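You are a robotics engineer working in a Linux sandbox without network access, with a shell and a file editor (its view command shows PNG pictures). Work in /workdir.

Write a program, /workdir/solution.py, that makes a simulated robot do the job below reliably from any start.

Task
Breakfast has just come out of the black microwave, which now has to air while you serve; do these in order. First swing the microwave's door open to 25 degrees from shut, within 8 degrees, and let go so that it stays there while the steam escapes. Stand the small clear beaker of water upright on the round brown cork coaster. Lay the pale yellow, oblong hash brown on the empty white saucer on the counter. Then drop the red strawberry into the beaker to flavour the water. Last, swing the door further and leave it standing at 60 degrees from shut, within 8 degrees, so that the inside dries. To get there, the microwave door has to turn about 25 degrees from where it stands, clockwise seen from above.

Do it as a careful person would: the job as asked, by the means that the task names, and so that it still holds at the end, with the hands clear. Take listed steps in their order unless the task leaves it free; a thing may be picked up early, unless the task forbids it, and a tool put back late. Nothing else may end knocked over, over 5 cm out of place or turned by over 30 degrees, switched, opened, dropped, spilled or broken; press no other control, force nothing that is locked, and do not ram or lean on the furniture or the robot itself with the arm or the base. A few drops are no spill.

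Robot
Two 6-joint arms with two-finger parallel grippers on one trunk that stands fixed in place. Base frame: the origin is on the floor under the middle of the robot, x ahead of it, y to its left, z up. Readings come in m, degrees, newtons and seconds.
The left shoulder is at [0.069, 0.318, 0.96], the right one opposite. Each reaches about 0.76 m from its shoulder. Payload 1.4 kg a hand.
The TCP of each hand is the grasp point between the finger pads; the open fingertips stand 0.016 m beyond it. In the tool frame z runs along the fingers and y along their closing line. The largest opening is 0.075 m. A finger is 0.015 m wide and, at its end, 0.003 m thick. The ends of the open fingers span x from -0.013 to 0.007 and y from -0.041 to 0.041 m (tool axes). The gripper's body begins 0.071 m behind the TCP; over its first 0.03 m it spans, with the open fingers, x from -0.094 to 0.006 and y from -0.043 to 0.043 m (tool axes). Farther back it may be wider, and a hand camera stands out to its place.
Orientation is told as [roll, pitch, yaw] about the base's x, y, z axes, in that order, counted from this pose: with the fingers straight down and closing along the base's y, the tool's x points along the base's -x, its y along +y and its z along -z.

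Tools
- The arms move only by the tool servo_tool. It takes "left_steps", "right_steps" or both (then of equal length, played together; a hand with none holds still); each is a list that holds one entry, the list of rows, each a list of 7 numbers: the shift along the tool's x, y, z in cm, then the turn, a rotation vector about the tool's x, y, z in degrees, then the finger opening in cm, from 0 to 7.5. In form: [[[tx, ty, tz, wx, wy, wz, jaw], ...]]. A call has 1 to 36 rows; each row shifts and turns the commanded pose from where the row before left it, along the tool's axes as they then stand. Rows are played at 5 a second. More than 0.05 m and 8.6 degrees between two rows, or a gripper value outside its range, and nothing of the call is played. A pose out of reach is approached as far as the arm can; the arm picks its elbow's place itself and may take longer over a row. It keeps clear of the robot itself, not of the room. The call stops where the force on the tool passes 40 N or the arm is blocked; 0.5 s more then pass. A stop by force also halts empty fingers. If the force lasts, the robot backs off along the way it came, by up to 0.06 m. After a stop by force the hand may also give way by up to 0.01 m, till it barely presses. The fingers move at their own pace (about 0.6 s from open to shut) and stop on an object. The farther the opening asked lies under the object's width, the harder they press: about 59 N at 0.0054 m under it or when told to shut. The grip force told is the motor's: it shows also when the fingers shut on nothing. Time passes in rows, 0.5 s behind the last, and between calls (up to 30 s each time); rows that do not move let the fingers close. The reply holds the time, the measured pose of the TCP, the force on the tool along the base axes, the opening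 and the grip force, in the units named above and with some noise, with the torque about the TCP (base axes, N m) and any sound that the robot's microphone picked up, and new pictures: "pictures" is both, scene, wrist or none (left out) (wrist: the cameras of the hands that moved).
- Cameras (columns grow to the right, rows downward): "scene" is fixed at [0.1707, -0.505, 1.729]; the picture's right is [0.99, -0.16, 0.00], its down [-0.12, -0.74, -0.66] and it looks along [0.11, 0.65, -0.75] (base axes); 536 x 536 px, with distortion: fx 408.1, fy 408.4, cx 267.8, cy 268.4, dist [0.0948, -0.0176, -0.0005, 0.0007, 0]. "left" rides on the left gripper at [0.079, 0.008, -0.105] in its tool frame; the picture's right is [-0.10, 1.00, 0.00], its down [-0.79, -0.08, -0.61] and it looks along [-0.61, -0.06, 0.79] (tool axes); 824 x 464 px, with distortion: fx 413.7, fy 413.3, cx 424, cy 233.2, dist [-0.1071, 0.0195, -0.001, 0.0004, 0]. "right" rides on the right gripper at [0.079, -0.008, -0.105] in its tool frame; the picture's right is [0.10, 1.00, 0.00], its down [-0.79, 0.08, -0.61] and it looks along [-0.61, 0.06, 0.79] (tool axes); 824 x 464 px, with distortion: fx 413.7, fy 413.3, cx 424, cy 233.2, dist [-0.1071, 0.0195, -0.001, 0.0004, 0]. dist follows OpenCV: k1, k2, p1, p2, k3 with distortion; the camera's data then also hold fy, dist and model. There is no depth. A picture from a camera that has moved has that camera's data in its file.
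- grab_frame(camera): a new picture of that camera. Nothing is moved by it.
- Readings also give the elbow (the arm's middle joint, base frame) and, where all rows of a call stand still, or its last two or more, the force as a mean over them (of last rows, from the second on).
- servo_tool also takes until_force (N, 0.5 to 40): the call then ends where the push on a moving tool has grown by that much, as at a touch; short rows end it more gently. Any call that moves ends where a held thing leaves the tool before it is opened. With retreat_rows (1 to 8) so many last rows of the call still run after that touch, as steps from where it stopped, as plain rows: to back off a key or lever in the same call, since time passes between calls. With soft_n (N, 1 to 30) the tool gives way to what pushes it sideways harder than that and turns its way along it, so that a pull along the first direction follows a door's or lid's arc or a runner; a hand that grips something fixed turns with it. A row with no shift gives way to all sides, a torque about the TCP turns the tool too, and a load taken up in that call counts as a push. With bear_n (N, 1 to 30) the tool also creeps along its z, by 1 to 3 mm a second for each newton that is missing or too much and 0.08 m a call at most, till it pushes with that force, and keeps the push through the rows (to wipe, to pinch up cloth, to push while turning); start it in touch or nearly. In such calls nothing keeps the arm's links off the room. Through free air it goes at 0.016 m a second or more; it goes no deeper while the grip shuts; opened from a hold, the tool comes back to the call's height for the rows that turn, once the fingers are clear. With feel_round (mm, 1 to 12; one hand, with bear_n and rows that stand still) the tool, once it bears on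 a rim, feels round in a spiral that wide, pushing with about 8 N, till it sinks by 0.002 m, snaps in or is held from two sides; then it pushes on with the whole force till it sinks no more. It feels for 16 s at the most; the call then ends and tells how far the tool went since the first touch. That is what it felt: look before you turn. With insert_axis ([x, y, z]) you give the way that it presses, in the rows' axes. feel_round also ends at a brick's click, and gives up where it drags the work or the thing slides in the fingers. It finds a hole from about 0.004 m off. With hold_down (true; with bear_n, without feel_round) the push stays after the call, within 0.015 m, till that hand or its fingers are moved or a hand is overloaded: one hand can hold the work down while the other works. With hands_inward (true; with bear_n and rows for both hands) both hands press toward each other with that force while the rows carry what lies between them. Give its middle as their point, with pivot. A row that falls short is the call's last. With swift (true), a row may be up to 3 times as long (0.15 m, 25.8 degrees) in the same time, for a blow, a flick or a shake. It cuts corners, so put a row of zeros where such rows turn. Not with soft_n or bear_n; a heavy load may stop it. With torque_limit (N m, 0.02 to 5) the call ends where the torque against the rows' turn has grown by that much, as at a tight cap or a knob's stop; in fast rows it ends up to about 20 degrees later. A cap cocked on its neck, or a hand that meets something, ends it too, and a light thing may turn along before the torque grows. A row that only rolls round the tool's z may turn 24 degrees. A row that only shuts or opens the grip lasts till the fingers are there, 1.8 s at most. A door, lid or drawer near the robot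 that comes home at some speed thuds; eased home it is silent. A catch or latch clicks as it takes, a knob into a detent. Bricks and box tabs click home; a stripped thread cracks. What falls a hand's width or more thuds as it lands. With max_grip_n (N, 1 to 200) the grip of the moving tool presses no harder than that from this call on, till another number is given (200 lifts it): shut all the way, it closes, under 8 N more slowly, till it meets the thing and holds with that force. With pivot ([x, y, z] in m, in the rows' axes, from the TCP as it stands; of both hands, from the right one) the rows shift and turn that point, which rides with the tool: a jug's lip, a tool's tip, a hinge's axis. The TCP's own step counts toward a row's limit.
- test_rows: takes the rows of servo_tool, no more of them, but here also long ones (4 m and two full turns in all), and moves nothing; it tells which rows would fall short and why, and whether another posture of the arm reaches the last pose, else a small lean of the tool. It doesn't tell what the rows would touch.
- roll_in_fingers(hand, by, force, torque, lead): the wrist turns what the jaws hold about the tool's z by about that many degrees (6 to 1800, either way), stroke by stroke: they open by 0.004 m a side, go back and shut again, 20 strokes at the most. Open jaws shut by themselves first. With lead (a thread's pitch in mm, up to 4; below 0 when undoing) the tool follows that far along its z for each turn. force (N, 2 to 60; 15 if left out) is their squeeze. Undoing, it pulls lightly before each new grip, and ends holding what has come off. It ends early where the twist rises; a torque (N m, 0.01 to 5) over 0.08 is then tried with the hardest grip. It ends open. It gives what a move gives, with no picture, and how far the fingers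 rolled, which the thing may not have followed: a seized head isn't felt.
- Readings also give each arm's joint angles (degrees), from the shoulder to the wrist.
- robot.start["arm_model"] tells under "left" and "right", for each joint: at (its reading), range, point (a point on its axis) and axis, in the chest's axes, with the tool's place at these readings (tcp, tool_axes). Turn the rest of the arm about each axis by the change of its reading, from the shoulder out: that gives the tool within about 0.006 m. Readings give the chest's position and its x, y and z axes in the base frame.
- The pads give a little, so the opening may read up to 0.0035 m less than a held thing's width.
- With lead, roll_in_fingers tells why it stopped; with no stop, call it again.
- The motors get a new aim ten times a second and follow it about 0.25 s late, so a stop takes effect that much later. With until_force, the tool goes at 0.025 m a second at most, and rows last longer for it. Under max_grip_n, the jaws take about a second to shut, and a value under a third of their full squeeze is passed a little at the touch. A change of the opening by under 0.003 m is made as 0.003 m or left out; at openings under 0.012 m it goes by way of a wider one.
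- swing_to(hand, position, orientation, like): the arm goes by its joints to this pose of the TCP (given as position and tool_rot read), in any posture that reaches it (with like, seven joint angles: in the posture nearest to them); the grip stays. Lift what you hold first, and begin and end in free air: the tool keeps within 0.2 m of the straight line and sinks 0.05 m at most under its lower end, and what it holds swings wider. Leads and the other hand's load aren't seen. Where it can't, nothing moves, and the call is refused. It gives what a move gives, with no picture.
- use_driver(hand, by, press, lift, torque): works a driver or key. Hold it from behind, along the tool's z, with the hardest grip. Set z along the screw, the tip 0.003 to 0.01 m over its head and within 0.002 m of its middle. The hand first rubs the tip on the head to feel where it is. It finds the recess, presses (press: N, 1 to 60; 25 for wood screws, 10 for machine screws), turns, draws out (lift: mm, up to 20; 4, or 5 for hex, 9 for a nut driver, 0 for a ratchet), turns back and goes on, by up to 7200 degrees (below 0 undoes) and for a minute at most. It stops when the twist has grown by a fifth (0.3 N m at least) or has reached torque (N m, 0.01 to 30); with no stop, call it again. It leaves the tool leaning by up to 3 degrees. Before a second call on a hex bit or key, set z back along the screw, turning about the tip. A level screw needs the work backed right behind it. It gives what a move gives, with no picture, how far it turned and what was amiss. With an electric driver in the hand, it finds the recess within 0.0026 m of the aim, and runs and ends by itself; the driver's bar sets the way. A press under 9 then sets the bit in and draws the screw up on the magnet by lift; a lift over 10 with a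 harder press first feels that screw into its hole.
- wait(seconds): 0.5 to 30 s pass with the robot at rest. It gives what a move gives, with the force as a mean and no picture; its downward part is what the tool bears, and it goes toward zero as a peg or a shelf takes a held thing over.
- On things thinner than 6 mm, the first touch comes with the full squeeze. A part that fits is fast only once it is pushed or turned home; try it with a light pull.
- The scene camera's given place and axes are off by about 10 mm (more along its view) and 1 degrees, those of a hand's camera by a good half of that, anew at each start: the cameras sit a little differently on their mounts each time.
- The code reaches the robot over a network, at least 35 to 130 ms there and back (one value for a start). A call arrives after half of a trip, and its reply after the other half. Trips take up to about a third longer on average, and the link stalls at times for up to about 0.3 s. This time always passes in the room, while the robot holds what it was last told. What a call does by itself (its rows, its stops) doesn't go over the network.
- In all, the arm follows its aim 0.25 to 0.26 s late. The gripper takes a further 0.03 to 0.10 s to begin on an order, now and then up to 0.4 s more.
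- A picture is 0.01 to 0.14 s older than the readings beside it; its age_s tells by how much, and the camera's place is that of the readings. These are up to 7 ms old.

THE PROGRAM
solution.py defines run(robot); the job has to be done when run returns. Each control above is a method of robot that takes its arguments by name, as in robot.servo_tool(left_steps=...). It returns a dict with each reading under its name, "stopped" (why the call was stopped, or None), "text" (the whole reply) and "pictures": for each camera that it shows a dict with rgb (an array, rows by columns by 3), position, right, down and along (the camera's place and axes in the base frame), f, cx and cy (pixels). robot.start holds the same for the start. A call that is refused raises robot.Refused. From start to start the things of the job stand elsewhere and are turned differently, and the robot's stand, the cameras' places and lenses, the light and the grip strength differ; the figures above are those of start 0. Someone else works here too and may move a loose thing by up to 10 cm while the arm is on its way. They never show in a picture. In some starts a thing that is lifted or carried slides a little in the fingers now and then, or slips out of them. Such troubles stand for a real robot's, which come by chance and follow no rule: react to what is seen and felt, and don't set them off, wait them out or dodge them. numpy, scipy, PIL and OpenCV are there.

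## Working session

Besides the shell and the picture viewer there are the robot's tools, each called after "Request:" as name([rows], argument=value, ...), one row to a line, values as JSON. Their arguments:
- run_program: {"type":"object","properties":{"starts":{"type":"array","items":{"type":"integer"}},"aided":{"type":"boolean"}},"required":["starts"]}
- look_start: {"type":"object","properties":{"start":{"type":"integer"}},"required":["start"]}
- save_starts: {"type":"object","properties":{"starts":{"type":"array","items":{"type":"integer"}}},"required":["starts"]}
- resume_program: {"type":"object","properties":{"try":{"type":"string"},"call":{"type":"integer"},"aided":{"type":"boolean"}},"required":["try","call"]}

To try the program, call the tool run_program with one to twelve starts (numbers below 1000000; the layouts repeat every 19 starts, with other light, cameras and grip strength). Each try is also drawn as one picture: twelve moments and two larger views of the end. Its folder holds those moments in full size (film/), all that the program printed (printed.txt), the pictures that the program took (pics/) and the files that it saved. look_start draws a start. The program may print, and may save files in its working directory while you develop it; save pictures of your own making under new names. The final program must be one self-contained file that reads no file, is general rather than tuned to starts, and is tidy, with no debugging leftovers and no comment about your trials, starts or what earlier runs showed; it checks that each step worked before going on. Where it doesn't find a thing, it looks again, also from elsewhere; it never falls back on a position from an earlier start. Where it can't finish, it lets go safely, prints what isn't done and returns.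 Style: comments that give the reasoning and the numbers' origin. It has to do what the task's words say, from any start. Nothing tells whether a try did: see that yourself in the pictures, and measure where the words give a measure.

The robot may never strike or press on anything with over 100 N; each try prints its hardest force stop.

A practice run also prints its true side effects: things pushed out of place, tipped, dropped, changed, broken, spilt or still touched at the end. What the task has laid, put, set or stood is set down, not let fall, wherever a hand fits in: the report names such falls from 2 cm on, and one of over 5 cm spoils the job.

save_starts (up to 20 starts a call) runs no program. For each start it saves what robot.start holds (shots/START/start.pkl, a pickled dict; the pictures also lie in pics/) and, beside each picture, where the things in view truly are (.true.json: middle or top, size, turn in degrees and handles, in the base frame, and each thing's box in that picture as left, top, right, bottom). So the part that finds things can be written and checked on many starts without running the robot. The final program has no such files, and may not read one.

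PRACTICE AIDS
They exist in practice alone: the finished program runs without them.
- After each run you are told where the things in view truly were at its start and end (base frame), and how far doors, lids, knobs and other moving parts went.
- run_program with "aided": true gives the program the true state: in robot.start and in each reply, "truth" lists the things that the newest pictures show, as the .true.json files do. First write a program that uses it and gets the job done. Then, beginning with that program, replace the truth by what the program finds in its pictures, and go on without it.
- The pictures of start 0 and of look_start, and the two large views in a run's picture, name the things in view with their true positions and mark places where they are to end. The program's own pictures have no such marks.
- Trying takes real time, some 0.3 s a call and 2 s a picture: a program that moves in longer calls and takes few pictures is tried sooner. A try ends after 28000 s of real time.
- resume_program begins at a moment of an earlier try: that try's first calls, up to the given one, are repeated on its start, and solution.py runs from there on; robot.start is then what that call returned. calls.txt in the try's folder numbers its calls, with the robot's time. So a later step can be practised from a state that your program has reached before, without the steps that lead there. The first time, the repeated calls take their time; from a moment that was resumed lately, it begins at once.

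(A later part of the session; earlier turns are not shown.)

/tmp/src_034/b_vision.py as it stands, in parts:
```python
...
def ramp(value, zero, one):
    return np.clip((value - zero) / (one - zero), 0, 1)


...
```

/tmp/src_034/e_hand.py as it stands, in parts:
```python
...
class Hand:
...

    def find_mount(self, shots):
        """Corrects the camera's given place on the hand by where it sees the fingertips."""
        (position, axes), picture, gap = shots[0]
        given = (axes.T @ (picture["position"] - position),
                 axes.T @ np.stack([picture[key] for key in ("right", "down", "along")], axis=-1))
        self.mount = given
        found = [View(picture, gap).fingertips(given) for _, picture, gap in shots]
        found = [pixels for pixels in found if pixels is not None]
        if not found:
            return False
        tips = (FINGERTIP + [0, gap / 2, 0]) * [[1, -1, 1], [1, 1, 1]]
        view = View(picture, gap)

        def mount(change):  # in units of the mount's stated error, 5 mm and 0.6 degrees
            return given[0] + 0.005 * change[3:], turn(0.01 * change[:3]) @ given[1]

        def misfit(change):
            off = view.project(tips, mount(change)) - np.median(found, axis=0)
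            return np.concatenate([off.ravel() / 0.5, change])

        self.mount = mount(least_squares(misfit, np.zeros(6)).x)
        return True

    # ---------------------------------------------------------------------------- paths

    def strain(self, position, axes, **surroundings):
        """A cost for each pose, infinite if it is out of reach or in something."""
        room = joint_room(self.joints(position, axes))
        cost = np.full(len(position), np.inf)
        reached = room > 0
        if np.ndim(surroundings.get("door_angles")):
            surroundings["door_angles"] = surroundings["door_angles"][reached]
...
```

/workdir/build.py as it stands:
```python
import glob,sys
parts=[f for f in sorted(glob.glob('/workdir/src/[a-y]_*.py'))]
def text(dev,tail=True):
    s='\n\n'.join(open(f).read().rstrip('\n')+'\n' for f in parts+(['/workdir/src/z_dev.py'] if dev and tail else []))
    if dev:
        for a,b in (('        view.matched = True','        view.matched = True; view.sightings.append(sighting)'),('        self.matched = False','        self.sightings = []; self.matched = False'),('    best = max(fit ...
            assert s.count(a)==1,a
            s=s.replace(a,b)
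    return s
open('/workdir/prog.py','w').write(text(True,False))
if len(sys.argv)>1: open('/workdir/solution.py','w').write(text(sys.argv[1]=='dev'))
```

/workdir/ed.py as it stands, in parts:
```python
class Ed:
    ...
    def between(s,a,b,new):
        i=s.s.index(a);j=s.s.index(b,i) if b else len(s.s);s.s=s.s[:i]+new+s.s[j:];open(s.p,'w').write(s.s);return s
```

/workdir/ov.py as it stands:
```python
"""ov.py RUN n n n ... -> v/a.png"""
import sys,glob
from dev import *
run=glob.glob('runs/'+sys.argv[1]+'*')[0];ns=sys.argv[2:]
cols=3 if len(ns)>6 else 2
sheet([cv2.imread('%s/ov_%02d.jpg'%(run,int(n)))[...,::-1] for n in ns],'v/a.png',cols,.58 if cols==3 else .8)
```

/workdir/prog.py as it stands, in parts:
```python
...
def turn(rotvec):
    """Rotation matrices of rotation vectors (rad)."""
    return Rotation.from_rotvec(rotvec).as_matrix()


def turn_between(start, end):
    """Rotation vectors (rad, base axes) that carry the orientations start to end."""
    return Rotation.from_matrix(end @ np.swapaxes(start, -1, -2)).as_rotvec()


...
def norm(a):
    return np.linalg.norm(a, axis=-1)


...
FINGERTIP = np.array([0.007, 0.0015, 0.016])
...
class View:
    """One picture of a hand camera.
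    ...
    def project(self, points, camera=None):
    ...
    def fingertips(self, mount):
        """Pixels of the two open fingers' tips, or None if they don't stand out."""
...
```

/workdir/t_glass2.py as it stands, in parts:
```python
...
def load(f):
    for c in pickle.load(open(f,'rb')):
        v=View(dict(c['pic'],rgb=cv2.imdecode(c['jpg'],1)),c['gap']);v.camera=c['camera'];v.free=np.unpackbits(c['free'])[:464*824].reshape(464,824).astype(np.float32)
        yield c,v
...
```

```bash
cd /workdir && cat > tmp_b.py <<'E'
from snap import *
D=pickle.load(open('exp/tipshots.pkl','rb'))
def dec(p): return dict(p,rgb=cv2.imdecode(np.frombuffer(p['rgb'],np.uint8),1))
rows=[]
for (run,side),(shots,m) in D.items():
    shots=[(r,dec(p),g) for r,p,g in shots]
    (position,axes),picture,gap=shots[0]
    given=(axes.T@(picture["position"]-position),axes.T@np.stack([picture[k] for k in ("right","down","along")],axis=-1))
    tips=(FINGERTIP+[0,gap/2,0])*[[1,-1,1],[1,1,1]]
    v=View(picture,gap);e=v.project(tips,given)
    f=[View(p,gap).fingertips(given) for _,p,_ in shots]
    ok=[x for x in f if x is not None]
    res=(v.project(tips,m)-np.median(ok,axis=0)) if ok else None
    d=(m[0]-given[0])*1000;a=np.degrees(turn_between(given[1],m[1]))
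    sp=np.ptp(ok,axis=0).max() if ok else -1
    rows.append(np.r_[d,a])
    if len(ok)<2 or sp>2 or abs(res).max()>.5 or norm(d)>13:
      print(run,side,len(ok),'/',len(f),'spread %.1f'%sp,'res %.1f'%(abs(res).max() if ok else -1),d.round(1),a.round(1),[ (x-e).round().astype(int).ravel().tolist() for x in ok])
print(np.std(rows,0))
E
python tmp_b.py
```

```text
022_start1904 -1 3 / 3 spread 3.0 res 0.0 [-3.6  4.   3.6] [-0.  -0.  -0.2] [[-17, -6, -7, -4], [-17, -6, -7, -4], [-17, -6, -10, -4]]
024_start3810 -1 3 / 3 spread 7.8 res 0.1 [-8.6  5.1  6.2] [-0.3 -0.1  0.2] [[-24, -15, -2, -22], [-24, -15, -6, -14], [-24, -15, -5, -15]]
024_start3811 1 2 / 5 spread 0.1 res 0.1 [  7.2   6.1 -11. ] [-0.2  0.  -0. ] [[-6, 2, -26, 3], [-6, 2, -26, 4]]
024_start3811 -1 3 / 3 spread 8.2 res 0.1 [-1.6  6.4  8.9] [-0.3  0.1  0.1] [[-28, 9, -13, 9], [-28, 10, -13, 9], [-28, 10, -21, 6]]
024_start3816 1 2 / 5 spread 12.6 res 0.3 [-7.5  0.8 -7.6] [ 0.6 -0.3 -1.1] [[-8, -41, -1, -29], [0, -29, -12, -32]]
024_start3816 -1 2 / 3 spread 4.1 res 0.0 [-2.   2.   1.3] [-0.1 -0.   0. ] [[-8, -4, -2, -4], [-8, -4, -6, -4]]
024_start3817 -1 3 / 3 spread 6.7 res 0.0 [ 4.2  1.4 -2.2] [ 0.   0.1 -0.2] [[-2, 7, -8, 7], [-2, 7, -9, 7], [-2, 7, -15, 5]]
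025_start5701 1 3 / 5 spread 14.6 res 0.1 [-4.1  0.2  0.7] [-0.4 -0.1  0.6] [[-4, -8, 0, -12], [-4, -8, 15, -16], [-4, -8, 0, -12]]
025_start5706 1 3 / 5 spread 2.0 res 0.0 [-4.4  1.9  3.1] [-0.2 -0.1  0.2] [[-12, -5, -4, -8], [-12, -5, -2, -7], [-12, -5, -4, -8]]
025_start5711 -1 3 / 3 spread 10.5 res 0.0 [2.4 5.5 4.6] [-0.3  0.1  0.1] [[-21, 14, -16, 13], [-21, 14, -16, 12], [-21, 14, -26, 5]]
025_start5714 1 3 / 5 spread 8.5 res 0.1 [ 2.7 -1.  -8.3] [-0.1 -0.1  0.3] [[10, -6, -3, -6], [10, -6, 1, -15], [10, -6, -3, -6]]
025_start5718 1 3 / 5 spread 0.6 res 0.1 [-7.2 -0.1 11.5] [-0.2 -0.   0.3] [[-13, 2, 10, -2], [-13, 2, 10, -3], [-13, 2, 10, -2]]
025_start5718 -1 3 / 3 spread 2.9 res 0.1 [-5.2  0.6  5.2] [ 0.3 -0.1 -0.5] [[-6, -8, 7, -7], [-6, -8, 6, -4], [-6, -8, 6, -4]]
026_start12 -1 5 / 7 spread 47.7 res 0.1 [-2.6  2.7 -5.6] [ 0.1 -0.2 -0.5] [[-5, -18, -10, -16], [-5, -18, -10, -16], [-5, -17, -10, -16], [42, -48, 2, -18], [31, -35, -10, -15]]
026_start1904 -1 3 / 7 spread 60.0 res 0.0 [-3.6  4.1  3.4] [-0.1 -0.  -0.2] [[-16, -6, -8, -5], [-17, -6, -8, -5], [18, 54, -8, -5]]
026_start3811 1 2 / 5 spread 0.1 res 0.1 [  7.4   6.2 -10.6] [-0.2  0.  -0. ] [[-6, 3, -26, 5], [-6, 3, -26, 5]]
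026_start3811 -1 3 / 7 spread 8.8 res 0.1 [-1.6  6.5  8.8] [-0.3  0.1  0.1] [[-29, 9, -14, 9], [-29, 9, -13, 9], [-29, 9, -22, 5]]
026_start5706 -1 4 / 7 spread 72.0 res 0.1 [ 1.6 -0.3  3.9] [ 0.1  0.1 -0.1] [[-1, 11, 2, 11], [-1, 11, 2, 11], [-1, 11, 2, 11], [17, -61, 2, 12]]
026_start5711 -1 3 / 6 spread 10.0 res 0.0 [2.8 5.3 4.3] [-0.3  0.1  0.1] [[-20, 14, -16, 13], [-20, 14, -16, 13], [-20, 14, -26, 6]]
027_start7601 -1 2 / 3 spread 11.3 res 0.2 [-5.3 -1.2  0. ] [-0.4 -0.1  0.8] [[3, -13, 14, -21], [3, -13, 3, -11]]
027_start7606 1 3 / 5 spread 16.0 res 0.4 [-0.1 -2.8 -4.3] [-1.  -0.1  2. ] [[12, -3, 6, -2], [12, -3, 20, -12], [12, -3, 4, -12]]
027_start7611 1 3 / 5 spread 22.0 res 0.1 [-7.8 -4.   8.7] [ 0.3 -0.1 -0.3] [[0, -9, 22, -9], [0, -9, 23, -31], [0, -9, 21, -9]]
027_start7611 -1 3 / 3 spread 44.8 res 0.1 [ 7.1  2.1 -0.7] [-0.3  0.2  0.3] [[-5, 18, -12, 16], [-37, -26, -12, 15], [-5, 18, -23, 12]]
027_start7612 1 1 / 5 spread 0.0 res 0.2 [ 0.5 -0.5  5.3] [-0.5  0.1  0.8] [[-1, 13, 5, 8]]
027_start7614 1 3 / 5 spread 11.7 res 0.1 [-1.9  3.   6.1] [-0.3  0.   0.3] [[-15, 7, -5, 5], [-15, 7, -5, 5], [-15, 8, 6, 2]]
028_start7602 1 3 / 5 spread 13.1 res 0.0 [ 1.5 -5.5  1.7] [0.1 0.1 0.2] [[17, 6, 19, 6], [17, 6, 32, -3], [17, 6, 19, 5]]
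028_start7604 -1 3 / 3 spread 23.2 res 0.3 [-4.2 -3.   5.6] [-0.7 -0.   1.4] [[6, 1, 17, 1], [6, 1, 31, -5], [6, 1, 8, -8]]
028_start7607 -1 3 / 3 spread 0.3 res 0.2 [ 12.7  -5.7 -18.6] [-0.1  0.   0.2] [[31, 7, -6, 3], [31, 7, -6, 3], [31, 7, -6, 3]]
028_start7608 1 3 / 5 spread 15.5 res 0.1 [1.4 2.  2.9] [-0.2  0.1  0.2] [[-7, 10, -5, 9], [-7, 10, -5, 9], [-7, 10, 10, 5]]
028_start7609 -1 3 / 3 spread 16.2 res 0.1 [ 9.1  1.8 -5.8] [-0.3  0.2  0.3] [[0, 16, -16, 12], [0, 16, -6, -4], [0, 15, -15, 12]]
028_start7610 -1 3 / 3 spread 15.1 res 0.1 [-0.4 -2.  -0.4] [ 0.3 -0.  -0.3] [[7, -2, 1, -15], [7, -2, 6, 0], [7, -2, 6, 0]]
033_start7613 1 3 / 5 spread 13.4 res 0.1 [ 1.2 -0.8 -1.8] [-0.2  0.   0.4] [[5, 1, 1, -1], [5, 1, 14, -12], [5, 1, 1, 0]]
033_start7616 1 2 / 5 spread 15.8 res 0.3 [ 3.3  5.4 -7.1] [-0.9 -0.   1.3] [[-9, 3, -26, 5], [-8, 3, -18, -11]]
033_start7616 -1 1 / 3 spread 0.0 res 0.0 [ 2.2  2.3 -2.2] [ 0.1  0.  -0.3] [[-5, 1, -10, 2]]
033_start7617 -1 3 / 3 spread 9.8 res 0.1 [ 5.   4.3 -8.4] [-0.4 -0.   0.3] [[-7, 0, -21, -3], [-7, 0, -17, -13], [-7, 0, -21, -3]]
033_start9503 1 3 / 5 spread 20.5 res 0.0 [3.3 3.8 0.9] [-0.   0.1 -0.2] [[-9, 11, -17, -9], [-10, 11, -12, 12], [-10, 11, -12, 12]]
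033_start9506 1 3 / 5 spread 7.2 res 0.1 [-10.2  -0.8  12.2] [-0.  -0.1 -0. ] [[-15, -7, 13, -9], [-14, -7, 19, -11], [-15, -7, 12, -9]]
033_start9515 -1 2 / 3 spread 0.2 res 0.1 [16.   0.5 -8.9] [ 0.   0.3 -0.2] [[7, 27, -19, 25], [7, 28, -19, 25]]
033_start9518 1 3 / 5 spread 0.2 res 0.1 [-8.3 -1.3 13.2] [-0.4 -0.   0.6] [[-12, 2, 15, -4], [-12, 2, 15, -4], [-12, 2, 15, -4]]
034_start9501 -1 1 / 3 spread 0.0 res 0.5 [-2.3  3.4  7.9] [-1.5  0.1  2.3] [[-17, 12, -3, 0]]
034_start9507 1 2 / 5 spread 0.2 res 0.1 [8.4 9.7 4.6] [-0.5  0.3  0.1] [[-25, 33, -30, 32], [-25, 33, -29, 33]]
034_start9511 -1 3 / 3 spread 42.0 res 0.0 [ 1.3 -0.3  0.9] [ 0.1  0.1 -0.1] [[1, 5, 0, 5], [-34, -37, 0, 5], [1, 5, -4, 5]]
034_start9516 1 1 / 10 spread 0.0 res 2.8 [ -6.6   9.2 -14.3] [-6.5 -0.4 12.8] [[-12, 3, -40, -56]]
034_start9516 -1 2 / 3 spread 8.4 res 0.1 [ 0.8  1.9 -5.1] [-0.3 -0.1  0.4] [[-3, -5, -5, -7], [-3, -5, -14, -9]]
[4.7157 3.2607 5.7899 0.6469 0.1138 1.2361]
```

```bash
cd /workdir && cat > tmp_b.py <<'E'
from snap import *
D=pickle.load(open('exp/tipshots.pkl','rb'))
def dec(p): return dict(p,rgb=cv2.imdecode(np.frombuffer(p['rgb'],np.uint8),1))
ims=[]
for key in [('034_start9516',1),('034_start9501',-1),('027_start7606',1),('024_start3816',1),('027_start7611',-1),('033_start7616',-1)]:
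    shots,m=D[key];shots=[(r,dec(p),g) for r,p,g in shots]
    n=5 if key[1]==1 else 3
    row=[p['rgb'][120:300,240:620] for _,p,_ in shots[:n]]
    mx=np.max(row,axis=0)
    row=row[:3] if n==3 else [row[0],row[2],row[4]]
    ims.append(np.hstack(row+[mx]))
cv2.imwrite('v/a.png',np.vstack(ims)[...,::-1])
E
python tmp_b.py
```

```text
(no output)
```

View /workdir/v/a.png

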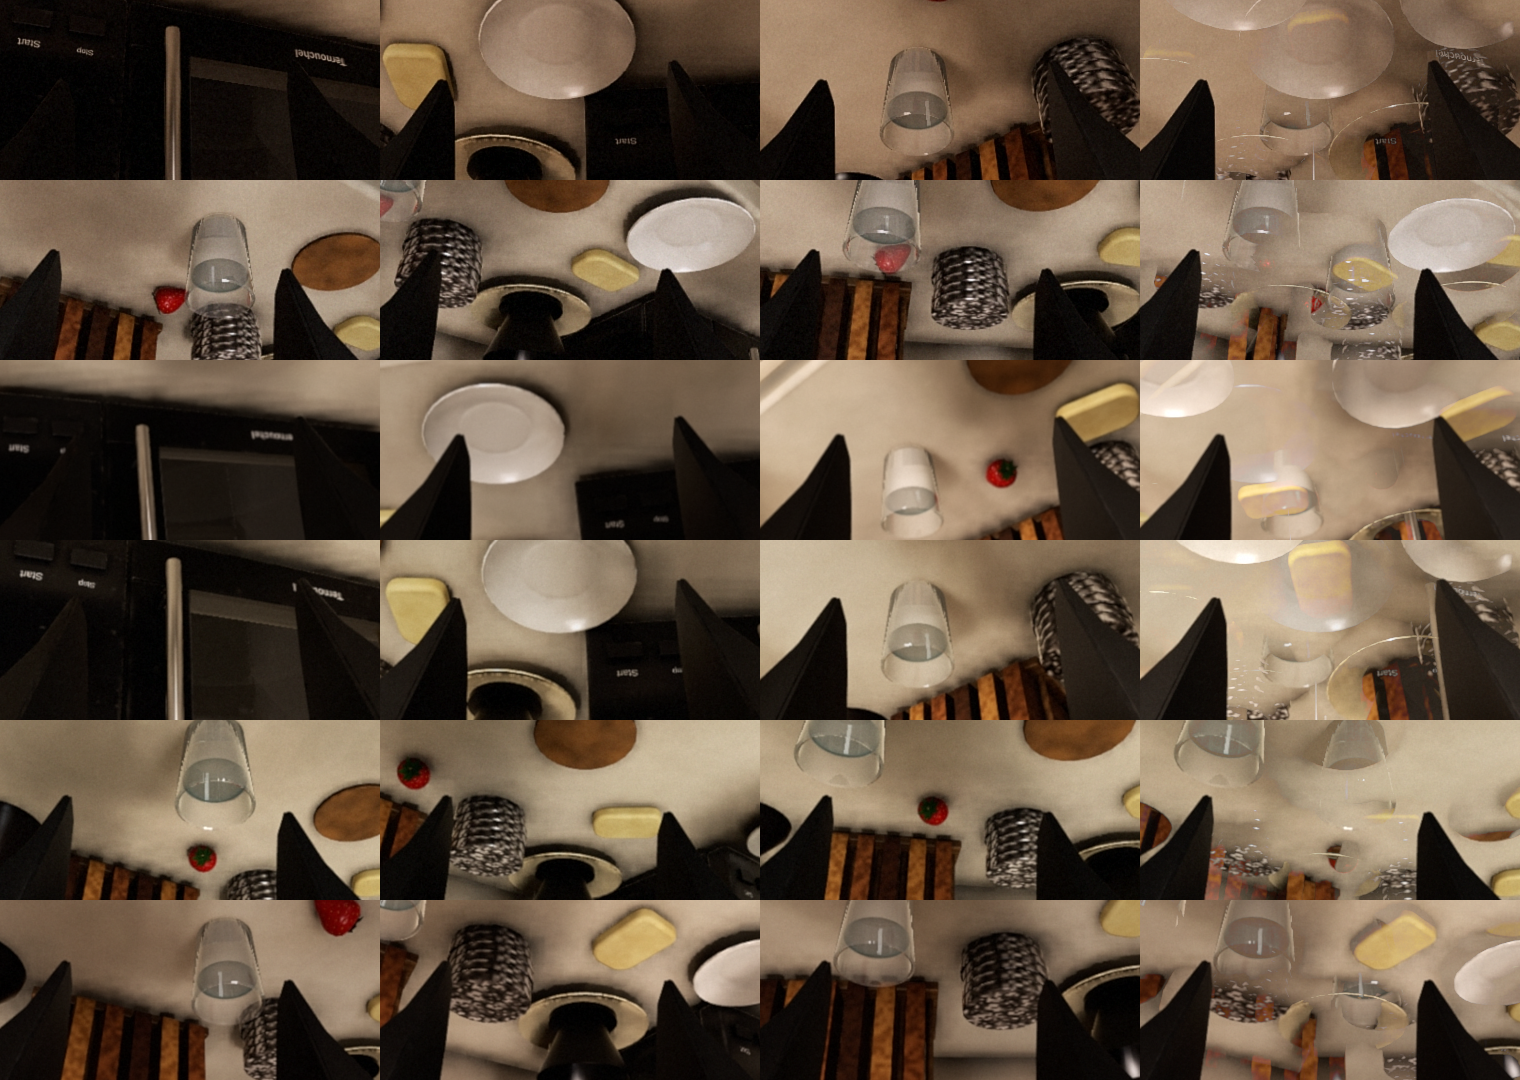

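```bash
cd /workdir && cat > tmp_b.py <<'E'
from snap import *
D=pickle.load(open('exp/tipshots.pkl','rb'))
def dec(p): return dict(p,rgb=cv2.imdecode(np.frombuffer(p['rgb'],np.uint8),1))
rows=[];tiles=[]
for (run,side),(shots,m) in D.items():
    shots=[(r,dec(p),g) for r,p,g in shots][:5 if side==1 else 3]
    (position,axes),picture,gap=shots[0]
    given=(axes.T@(picture["position"]-position),axes.T@np.stack([picture[k] for k in ("right","down","along")],axis=-1))
    tips=(FINGERTIP+[0,gap/2,0])*[[1,-1,1],[1,1,1]]
    v=View(dict(picture,rgb=np.max([p['rgb'] for _,p,_ in shots],axis=0)),gap)
    f=v.fingertips(given)
    if f is None: print(run,side,'NONE');continue
    def mount(c): return given[0]+0.005*c[3:],turn(0.01*c[:3])@given[1]
    r=least_squares(lambda c:np.concatenate([(v.project(tips,mount(c))-f).ravel()/.5,c]),np.zeros(6))
    old=v.project(tips,m)-f
    rows.append(np.r_[r.x,2*r.cost])
    if abs(old).max()>1.5 or norm(r.x[:3])>1.5 or 2*r.cost>12: print(run,side,'old-new px',old.ravel().round(1),'rot',(r.x[:3]*.573).round(1),'mm',(r.x[3:]*5).round(),'chi %.0f'%(2*r.cost))
    for t in f:
        u,w=t.round().astype(int);im=cv2.resize(v.rgb[w-12:w+24,u-16:u+16],None,fx=3,fy=3,interpolation=cv2.INTER_CUBIC)
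        cv2.circle(im,(int((t[0]-u+16.5)*3),int((t[1]-w+12.5)*3)),2,(255,0,0),-1);tiles.append(im)
rows=np.array(rows);print(rows.mean(0).round(2),rows.std(0).round(2),abs(rows).max(0).round(2))
while len(tiles)%20: tiles.append(tiles[0]*0)
cv2.imwrite('v/a.png',np.vstack([np.hstack(tiles[i:i+20]) for i in range(0,len(tiles),20)])[...,::-1])
E
python tmp_b.py
```

```text
024_start3816 1 old-new px [-3.9 -6.1  5.3  1.2] rot [-0.4 -0.3  0.6] mm [ -4.   1. -12.] chi 9
024_start3816 -1 old-new px [ 0.  -0.  -2.1 -0.3] rot [-0.1 -0.  -0. ] mm [-3.  2.  2.] chi 1
027_start7601 -1 old-new px [ 0.  -0.2  5.6 -4.8] rot [ 0.2 -0.1 -0.3] mm [-3. -1. -2.] chi 1
027_start7603 1 old-new px [ 0.1  0.2 -0.  -0.2] rot [ 0.4 -0.1 -0.9] mm [-4.  2.  3.] chi 5
027_start7606 1 old-new px [-0.1 -0.3  0.3 -9.6] rot [ 0.1 -0.  -0. ] mm [ 2. -3. -4.] chi 1
027_start7612 1 old-new px [ 0.2 -0.2  1.   0.2] rot [-0.5  0.1  0.8] mm [ 1. -0.  5.] chi 4
028_start7604 -1 old-new px [-0.1 -0.3 -0.1 -5.7] rot [-0.   0.   0.3] mm [-4. -3.  6.] chi 3
028_start7607 -1 old-new px [-0.2 -0.1  0.1  0.1] rot [-0.1  0.   0.2] mm [ 13.  -6. -19.] chi 22
033_start7616 1 old-new px [-0.1 -0.3  4.  -7.4] rot [-0.1  0.  -0.2] mm [ 6.  6. -9.] chi 7
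033_start9515 -1 old-new px [-0.   0.   0.1 -0.1] rot [ 0.   0.3 -0.2] mm [16.  0. -9.] chi 14
034_start9501 -1 old-new px [  0.1  -0.5   9.1 -11. ] rot [-0.1  0.1 -0.1] mm [2. 4. 5.] chi 2
034_start9516 1 NONE
034_start9516 -1 old-new px [-0.1 -0.2 -4.3 -1. ] rot [-0.2 -0.1  0.3] mm [-1.  1. -3.] chi 1
[-0.11  0.01  0.09 -0.11  0.15  0.23  3.17] [0.34 0.19 0.52 0.94 0.64 1.14 3.  ] [ 0.95  0.57  1.6   3.19  1.93  3.71 21.88]
```

View /workdir/v/a.png

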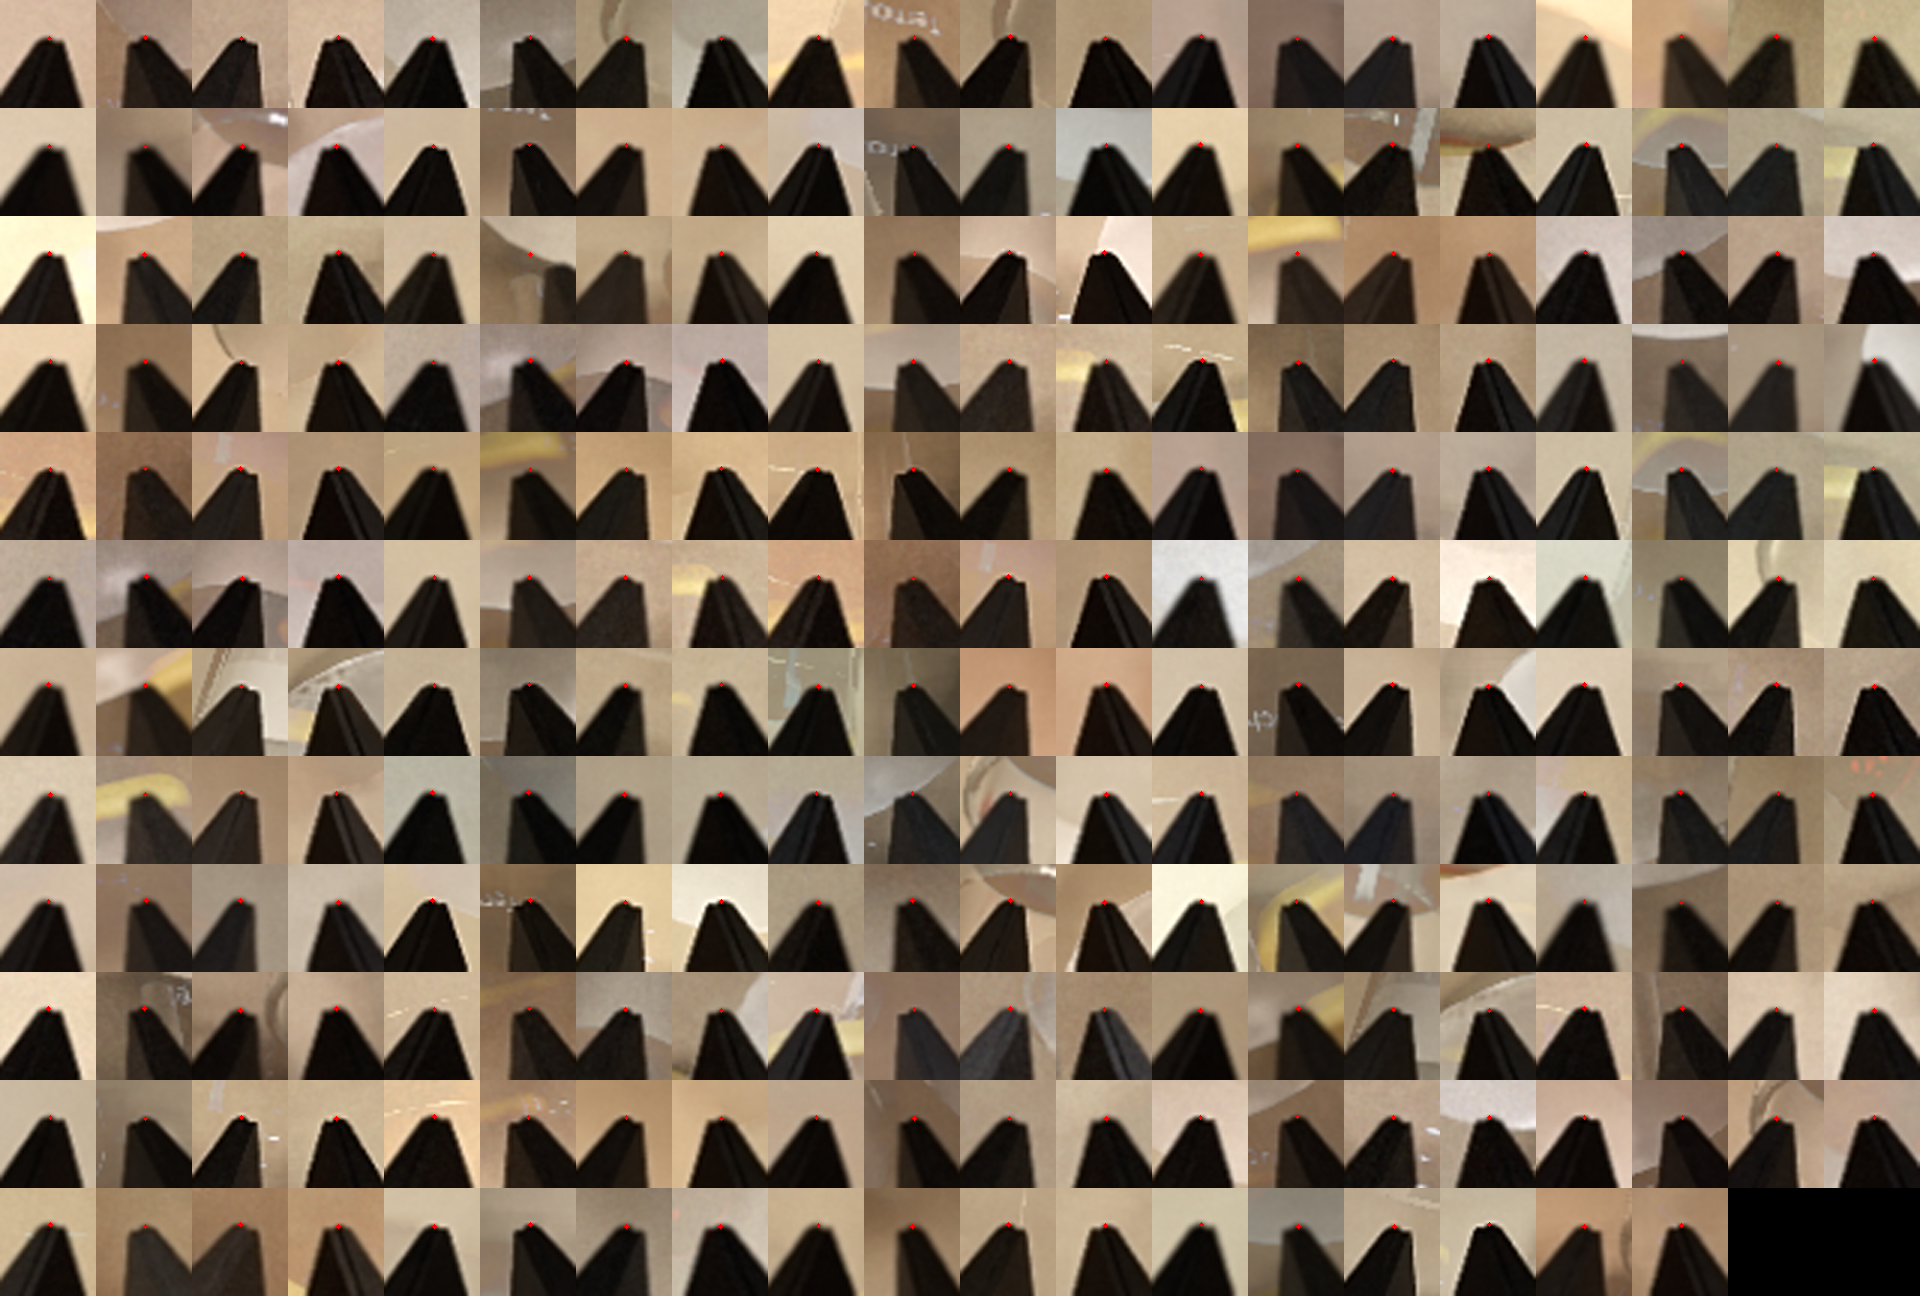

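```bash
cd /workdir && cat > tmp_a.py <<'E'
from ed import Ed
e=Ed('b_vision.py')
e('''        grey = cv2.GaussianBlur(np.float32(self.rgb.max(axis=2)), (0, 0), 0.8)
        dark_or_not = np.log(np.clip(grey, 50, 110))
''','''        grey = cv2.GaussianBlur(np.float32(self.rgb.max(axis=2)), (0, 0), 0.8)
        # A finger has under a quarter of the counter's brightness, deep shade about half of it.
        dark_or_not = ramp(grey / np.median(grey[:len(grey) // 2]), 0.25, 0.5).astype(np.float32)
''')
e('''            if best < 0.55:  # a black tip before the bright counter gives 0.7 to 0.8
                return None
''','''            if best < 0.75:  # a black tip before a clear counter gives nearly 1
                return None
''')
e('''            edge = (np.percentile(patch, 8) + np.median(patch[:6, 6:-6])) / 2
''','''            edge = (np.percentile(patch, 8) + np.percentile(patch[:8], 15)) / 2
''')
e('''            tips.append([u - 14.5 + (column + 0.5) / 8, v - 12.5 + (rows.min() + 0.5) / 8])
''','''            tips.append([u - 14.5 + (column + 0.5) / 8, v - 12.5 + (rows.min() + 0.5) / 8])
            self.dbg = getattr(self, 'dbg', []) + [[best, tips[-1][0] - u, tips[-1][1] - v]]
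''')
E
python tmp_a.py && python build.py && sed -i 's/    if f is None: print(run,side,.NONE.);continue/    if f is None: print(run,side,"NONE");continue\n    dbg+=[[*x,k] for k,x in enumerate(v.dbg)]/; s/^rows=\[\];tiles=\[\]/rows=[];tiles=[];dbg=[]/' tmp_b.py && cat >> tmp_b.py <<'E'
dbg=np.array(dbg)
for k in (0,1): print(k,np.percentile(dbg[dbg[:,3]==k,:3],[0,1,5,50,95,99,100],axis=0).T.round(2))
E
python tmp_b.py
```

```text
024_start3816 1 old-new px [-3.9 -6.1  5.4  1. ] rot [-0.4 -0.3  0.6] mm [ -4.   1. -12.] chi 9
024_start3816 -1 old-new px [ 0.  -0.  -2.1 -0.3] rot [-0.1 -0.  -0. ] mm [-3.  2.  2.] chi 1
027_start7601 -1 old-new px [ 0.  -0.2  5.7 -5. ] rot [ 0.2 -0.1 -0.3] mm [-3. -1. -2.] chi 1
027_start7603 1 old-new px [ 0.   0.2 -0.  -0.2] rot [ 0.4 -0.1 -0.9] mm [-4.  2.  3.] chi 5
027_start7606 1 old-new px [-0.1 -0.4  0.2 -9.6] rot [ 0.1 -0.  -0. ] mm [ 2. -3. -4.] chi 1
027_start7612 1 old-new px [ 0.2 -0.2  1.1 -0.1] rot [-0.5  0.1  0.8] mm [ 1. -0.  5.] chi 4
028_start7604 -1 old-new px [-0.1 -0.4 -0.1 -5.7] rot [-0.   0.   0.3] mm [-4. -3.  6.] chi 3
028_start7607 -1 old-new px [-0.2 -0.1  0.1  0.1] rot [-0.1  0.   0.2] mm [ 13.  -6. -19.] chi 22
033_start7616 1 old-new px [-0.1 -0.4  4.  -7.6] rot [-0.1  0.  -0.2] mm [ 6.  6. -9.] chi 7
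033_start9515 -1 old-new px [-0.1 -0.1  0.1 -0.1] rot [ 0.   0.3 -0.1] mm [16.  0. -9.] chi 14
034_start9501 -1 old-new px [  0.2  -0.5   9.1 -11. ] rot [-0.1  0.1 -0.1] mm [2. 4. 5.] chi 2
034_start9516 1 old-new px [ -1.   -4.1 -32.7 -57. ] rot [-0.1  0.  -0.1] mm [-1.  3.  4.] chi 1
034_start9516 -1 old-new px [-0.1 -0.2 -4.3 -1. ] rot [-0.2 -0.1  0.3] mm [-1.  1. -3.] chi 1
[-0.1   0.01  0.07 -0.11  0.15  0.23  3.14] [0.34 0.19 0.52 0.93 0.64 1.14 2.99] [ 0.9   0.57  1.6   3.2   1.93  3.71 21.88]
0 [[ 0.83  0.93  0.98  1.    1.    1.    1.  ]
 [-0.79 -0.52 -0.18  1.25  3.03  3.41  3.51]
 [-5.06 -3.64 -2.81 -1.69 -0.94 -0.61  0.31]]
1 [[  0.9    0.91   0.94   1.     1.     1.     1.  ]
 [-12.82  -3.51  -2.96  -0.92   1.72   2.21   2.7 ]
 [ -4.69  -3.04  -2.45  -1.5   -0.69  -0.31   0.19]]
```

```bash
cd /workdir && cat > tmp_a.py <<'E'
from ed import Ed
e=Ed('b_vision.py')
e('''            self.dbg = getattr(self, 'dbg', []) + [[best, tips[-1][0] - u, tips[-1][1] - v]]
''','''            if norm(np.subtract(tips[-1], (u, v))) > 6:  # the dark patch runs on into a shadow
                return None
''')
e=Ed('e_hand.py')
e.between('    def find_mount(self, shots):','    # ---------------------------------------------------------------------------- paths','''    def find_mount(self, shots):
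        """Corrects the camera's given place on the hand by where it sees the fingertips."""
        (position, axes), picture, gap = shots[0]
        given = (axes.T @ (picture["position"] - position),
                 axes.T @ np.stack([picture[key] for key in ("right", "down", "along")], axis=-1))
        self.mount = given
        # Only the fingers are dark in all of the pictures, whatever lies behind them in each.
        view = View({**picture, "rgb": np.max([shot[1]["rgb"] for shot in shots], axis=0)}, gap)
        pixels = view.fingertips(given)
        if pixels is None:
            return False
        tips = (FINGERTIP + [0, gap / 2, 0]) * [[1, -1, 1], [1, 1, 1]]

        def mount(change):  # in units of the mount's stated error, 5 mm and 0.6 degrees
            return given[0] + 0.005 * change[3:], turn(0.01 * change[:3]) @ given[1]

        def misfit(change):
            return np.append((view.project(tips, mount(change)) - pixels) / 0.5, change)

        change = least_squares(misfit, np.zeros(6)).x
        if norm(change[:3]) > 3.5:  # no mount is turned so far: something else was taken for a tip
            return False
        self.mount = mount(change)
        return True

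''')
E
cat ed.py; python tmp_a.py && python build.py && sed -n '/def find_mount/,/def strain/p' src/e_hand.py | tail -8
```

```text
class Ed:
    def __init__(s,f): s.p='/workdir/src/'+f;s.s=open(s.p).read()
    def __call__(s,a,b):
        assert s.s.count(a)==1,(s.s.count(a),a)
        s.s=s.s.replace(a,b);open(s.p,'w').write(s.s);return s
    def between(s,a,b,new):
        i=s.s.index(a);j=s.s.index(b,i) if b else len(s.s);s.s=s.s[:i]+new+s.s[j:];open(s.p,'w').write(s.s);return s
        if norm(change[:3]) > 3.5:  # no mount is turned so far: something else was taken for a tip
            return False
        self.mount = mount(change)
        return True

    # ---------------------------------------------------------------------------- paths

    def strain(self, position, axes, **surroundings):
```

```bash
cd /workdir && for r in 9501 9502; do echo == $r; cat runs/034_start$r/printed.txt; grep -n "held thing\|!!" runs/034_start$r/log.txt | cut -c1-260; done
```

```text
== 9501
Trouble: the right arm was stopped: stopped in row 4 (right hand): the held thing left the tool; the commanded pose is now the measured one
178: #119 t196.7 r n5 jaw0.0 [ 0.5446 -0.0349  0.8754] err [ -2.7  -1.2 -16.6] 1.0 F [4.4, 2.4, 0.5] gap 0.0286 4.1  stopped in row 4 (right hand): the held thing left the tool; the commanded pose is now the measured one stopped in row 4 (right hand): the held
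== 9502
Trouble: there is no free way for the left arm
Trouble: the strawberry is not in front of the hand
Trouble: the strawberry has been moved
153:!! pick_up there is no free way for the left arm
171:!! pick_up the strawberry is not in front of the hand
187:!! pick_up the strawberry has been moved
```

```bash
cd /workdir && sed -n '160,215p' runs/034_start9501/log.txt | cut -c1-230 | grep -v "max_grip_n': 200"; echo; sed -n '143,200p' runs/034_start9502/log.txt | cut -c1-200 | grep -v "^ #"
```

```text
 #104 t180.3 r n5 jaw5.5 [ 0.5468 -0.0357  0.871 ] err [ 0.9 -0.3  1.8] 0.1 F [-6.3, -4.0, -1.0] gap 0.0547 0.0 {'until_force': 22.0}  
 #105 t181.1 r n1 jaw5.5 [ 0.5461 -0.0341  0.8676] err [ 0.2  1.3 -1.6] 0.3 F [-10.5, -6.8, -1.3] gap 0.0547 0.0   
 #106 t181.9 r n1 jaw5.5 [ 0.545  -0.0369  0.8685] err [-0.9 -1.5 -0.7] 0.6 F [-13.2, -6.6, -1.1] gap 0.0547 0.1   
 #107 t182.8 r n1 jaw5.5 [ 0.5472 -0.0348  0.8691] err [ 1.3  0.6 -0.1] 0.5 F [-4.8, -1.9, -0.4] gap 0.0547 0.0   
SETTLE 2.1 1.4 
 #108 t183.6 r n1 jaw5.5 [ 0.5472 -0.0348  0.8692] err [1.3 0.6 0. ] 0.5 F [-2.5, -0.7, -0.7] gap 0.0547 0.0   
LOOK 25 r lev 0.8484 door 21.9   
 #109 t185.6 r n3 jaw5.5 [ 0.5472 -0.0348  0.8692] err [1.3 0.6 0. ] 0.5 F [-2.1, -1.2, -0.1] gap 0.0547 0.0 {'until_force': 22.0}  
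SETTLE 1.4 1.4 
 #110 t186.8 r n2 jaw4.2 [ 0.5473 -0.0338  0.869 ] err [ 1.4  1.6 -0.2] 0.6 F [1.0, 0.7, -0.2] gap 0.0419 0.1   
 #111 t188.2 r n3 jaw3.6 [ 0.5476 -0.0343  0.8689] err [ 1.7  1.1 -0.3] 0.6 F [-1.1, -0.3, -0.3] gap 0.0349 0.0 {'max_grip_n': 1.5}  
 #118 t195.3 r n2 jaw0.0 [ 0.5473 -0.0338  0.867 ] err [ 1.4  1.6 -2.2] 0.8 F [-0.5, -1.2, 0.2] gap 0.0321 0.9 {'max_grip_n': 1.0499999999999998}  
 #119 t196.7 r n5 jaw0.0 [ 0.5446 -0.0349  0.8754] err [ -2.7  -1.2 -16.6] 1.0 F [4.4, 2.4, 0.5] gap 0.0286 4.1  stopped in row 4 (right hand): the held thing left the tool; the commanded pose is now the measured one stopped in ro
>> recover 
JAW 0 right true [ 0.5439 -0.0252  0.8826] h97 t26 lean-18 z-level 0.0341
 #120 t197.7 r n2 jaw0.0 [ 0.5446 -0.0351  0.8751] err [ 0.  -0.2 -0.3] 0.1 F [1.2, 1.6, -0.4] gap 0.0286 4.2   
>> put_aside 
 #121 t201.7 r n10 jaw0.0 [ 0.4802 -0.0675  0.8894] err [-2.1 -0.8 -1.7] 1.0 F [-0.9, -0.2, -1.1] gap 0.0286 4.4   
SETTLE 2.8 2.8 load
 #122 t202.5 r n1 jaw0.0 [ 0.4803 -0.0675  0.8895] err [-2.  -0.8 -1.6] 1.0 F [2.5, 1.0, 0.1] gap 0.0286 4.0   
LOOK 26 r lev 0.8483 door 21.9 coas v0.5 s1.00 f0.9 x1|  HELD strawberry [11.4 -1.1 34.4] rot [-14.  -9. -96.] v0.7 s0.94 true []
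 #123 t204.9 r n7 jaw0.0 [ 0.4814 -0.0718  0.8946] err [ 0.1 -0.8 -2. ] 0.6 F [5.5, 1.3, 0.9] gap 0.0286 4.2   
SETTLE 2.2 2.2 load
 #124 t205.7 r n1 jaw0.0 [ 0.4814 -0.0718  0.8946] err [ 0.1 -0.8 -2. ] 0.6 F [6.5, 2.4, 0.9] gap 0.0286 4.0   
LOOK 27 r lev 0.8483 door 21.9   HELD strawberry [10.8 -1.4 34.6] rot [   1.    2. -103.] v0.8 s0.98 true []
>> let_go 
 #125 t207.6 r n4 jaw0.0 [ 0.4797 -0.0702  0.8921] err [-0.9  0.2  3.1] 0.5 F [2.6, 0.6, 1.1] gap 0.0286 4.5   
 #126 t208.5 r n1 jaw0.0 [ 0.4826 -0.0697  0.8902] err [2.  0.7 1.2] 0.3 F [5.5, 1.0, 2.3] gap 0.0286 4.0   
 #127 t209.3 r n1 jaw0.0 [ 0.481  -0.0701  0.889 ] err [0.4 0.3 0. ] 0.0 F [2.7, -0.6, 0.7] gap 0.0286 4.5   
SETTLE 3.2 0.5 load
 #128 t210.9 r n5 jaw0.0 [ 0.4797 -0.0693  0.8789] err [-0.9  1.1  0.9] 0.3 F [-1.1, -0.2, 1.2] gap 0.0286 4.6   
JAW 0.041 right true [ 0.4799 -0.0626  0.8814] h77 t32 lean1 z-level 0.0332
 #129 t212.1 r n2 jaw4.1 [ 0.4797 -0.0696  0.8785] err [-0.9  0.8  0.5] 0.3 F [0.3, 0.4, 1.3] gap 0.0406 0.1   
 #130 t214.3 r n8 jaw4.1 [ 0.4746 -0.0938  0.9172] err [-1.  -0.7 -2.2] 0.9 F [1.4, 0.0, -2.1] gap 0.0406 0.0   
 #131 t215.5 r n2 jaw7.5 [ 0.4749 -0.094   0.918 ] err [-0.7 -0.9 -1.4] 0.7 F [-0.3, 0.5, -1.9] gap 0.0746 0.1   
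>> confirm 
 #132 t216.4 r n1 jaw7.5 [ 0.4749 -0.094   0.9181] err [-0.7 -0.9 -1.3] 0.7 F [-0.7, 0.4, -2.1] gap 0.0746 0.0   
RED 0.000
LOOK 28 r lev 0.8483 door 22.1 coas v0.6 s1.00 f0.9 x2| stra v1.0 s0.98 f0.8 x0| door v0.2 s0.62 f0.8 x8|  
>> pick_up strawberry
 #133 t220.7 r n14 jaw7.5 [ 0.2411 -0.2622  1.0362] err [-0.5 -1.3 -0.2] 0.6 F [-0.3, 0.7, -2.5] gap 0.0746 0.1   
PLAN strawberry 1.0 right [180   0  20   0   0]
 #134 t226.3 r n14 jaw7.5 [ 0.4664 -0.0792  0.9107] err [-2.7 -0.1  2.4] 0.4 F [-6.4, -3.2, -1.5] gap 0.0746 0.1   
 #136 t228.4 r n1 jaw5.5 [ 0.4677 -0.0784  0.9106] err [-1.4  0.7  2.3] 0.5 F [-5.5, -2.7, -1.8] gap 0.0546 0.0   
RED 0.000
LOOK 29 r lev 0.8483 door 22.1 coas v0.6 s1.00 f0.9 x1| stra v1.0 s1.00 f0.9 x3| beak v0.5 s0.66 f0.5 x9|  
 #137 t230.7 r n5 jaw5.5 [ 0.4719 -0.0703  0.8907] err [0.3 1.6 3.4] 0.7 F [0.4, -0.5, 1.5] gap 0.0546 0.1 {'until_force': 22.0}  
 #138 t231.5 r n1 jaw5.5 [ 0.4712 -0.072   0.8879] err [-0.4 -0.1  0.6] 0.1 F [-1.3, -0.9, 1.3] gap 0.0546 0.1   
SETTLE 3.8 0.7 

JAW 0.063 left true [0.3877 0.2472 0.8849] h100 t5 lean-0 z-level 0.0364
>> confirm 
LOOK 22 l lev 0.8484 door 24.0 sauc v0.7 s0.98 f1.0 x5| hash v1.0 s0.98 f1.0 x1|  
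>> pick_up strawberry
PLAN strawberry 4.3 left [  0 -24  10  10   0]
!! pick_up there is no free way for the left arm
>> pick_up strawberry
PLAN strawberry 4.8 right [180 -12  40 -10   0]
LOOK 23 r lev 0.8482 door 24.2 coas v0.5 s0.97 f0.9 x2| stra v1.0 s0.81 f0.5 x9| door v0.3 s1.00 f0.8 x1|  
SETTLE 7.0 1.3 
LOOK 24 r lev 0.8482 door 24.1 door v0.3 s1.00 f0.8 x0|  
!! pick_up the strawberry is not in front of the hand
>> inspect 
LOOK 25 r lev 0.8482 door 24.0 coas v0.7 s1.00 f0.9 x1| sauc v0.2 s1.00 f1.0 x0| hash v0.4 s1.00 f0.9 x6| stra v1.0 s0.86 f0.7 x0|  
>> pick_up strawberry
PLAN strawberry 1.3 right [180 -12  30   0   0]
LOOK 26 r lev 0.8483 door 24.1 coas v0.5 s0.94 f0.9 x1| stra v1.0 s0.75 f0.8 x0| beak v0.8 s0.81 f0.6 x9| door v0.3 s0.76 f0.6 x0|  
!! pick_up the strawberry has been moved
>> pick_up strawberry
PLAN strawberry 2.4 right [180   0  20 -10   0]
LOOK 27 r lev 0.8485 door 24.1 coas v0.4 s1.00 f1.0 x1| hash v1.0 s0.95 f0.9 x2| stra v1.0 s0.72 f0.5 x3| beak v0.8 s0.69 f0.5 x4|  
SETTLE 2.9 1.4 
LOOK 28 r lev 0.8485 door 24.1 coas v0.4 s1.00 f1.0 x1| stra v1.0 s0.70 f0.4 x1|  
```

```bash
cd /workdir && python ov.py 034_start9502 23 24 25 26 27 28
```

```text
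(no output)
```

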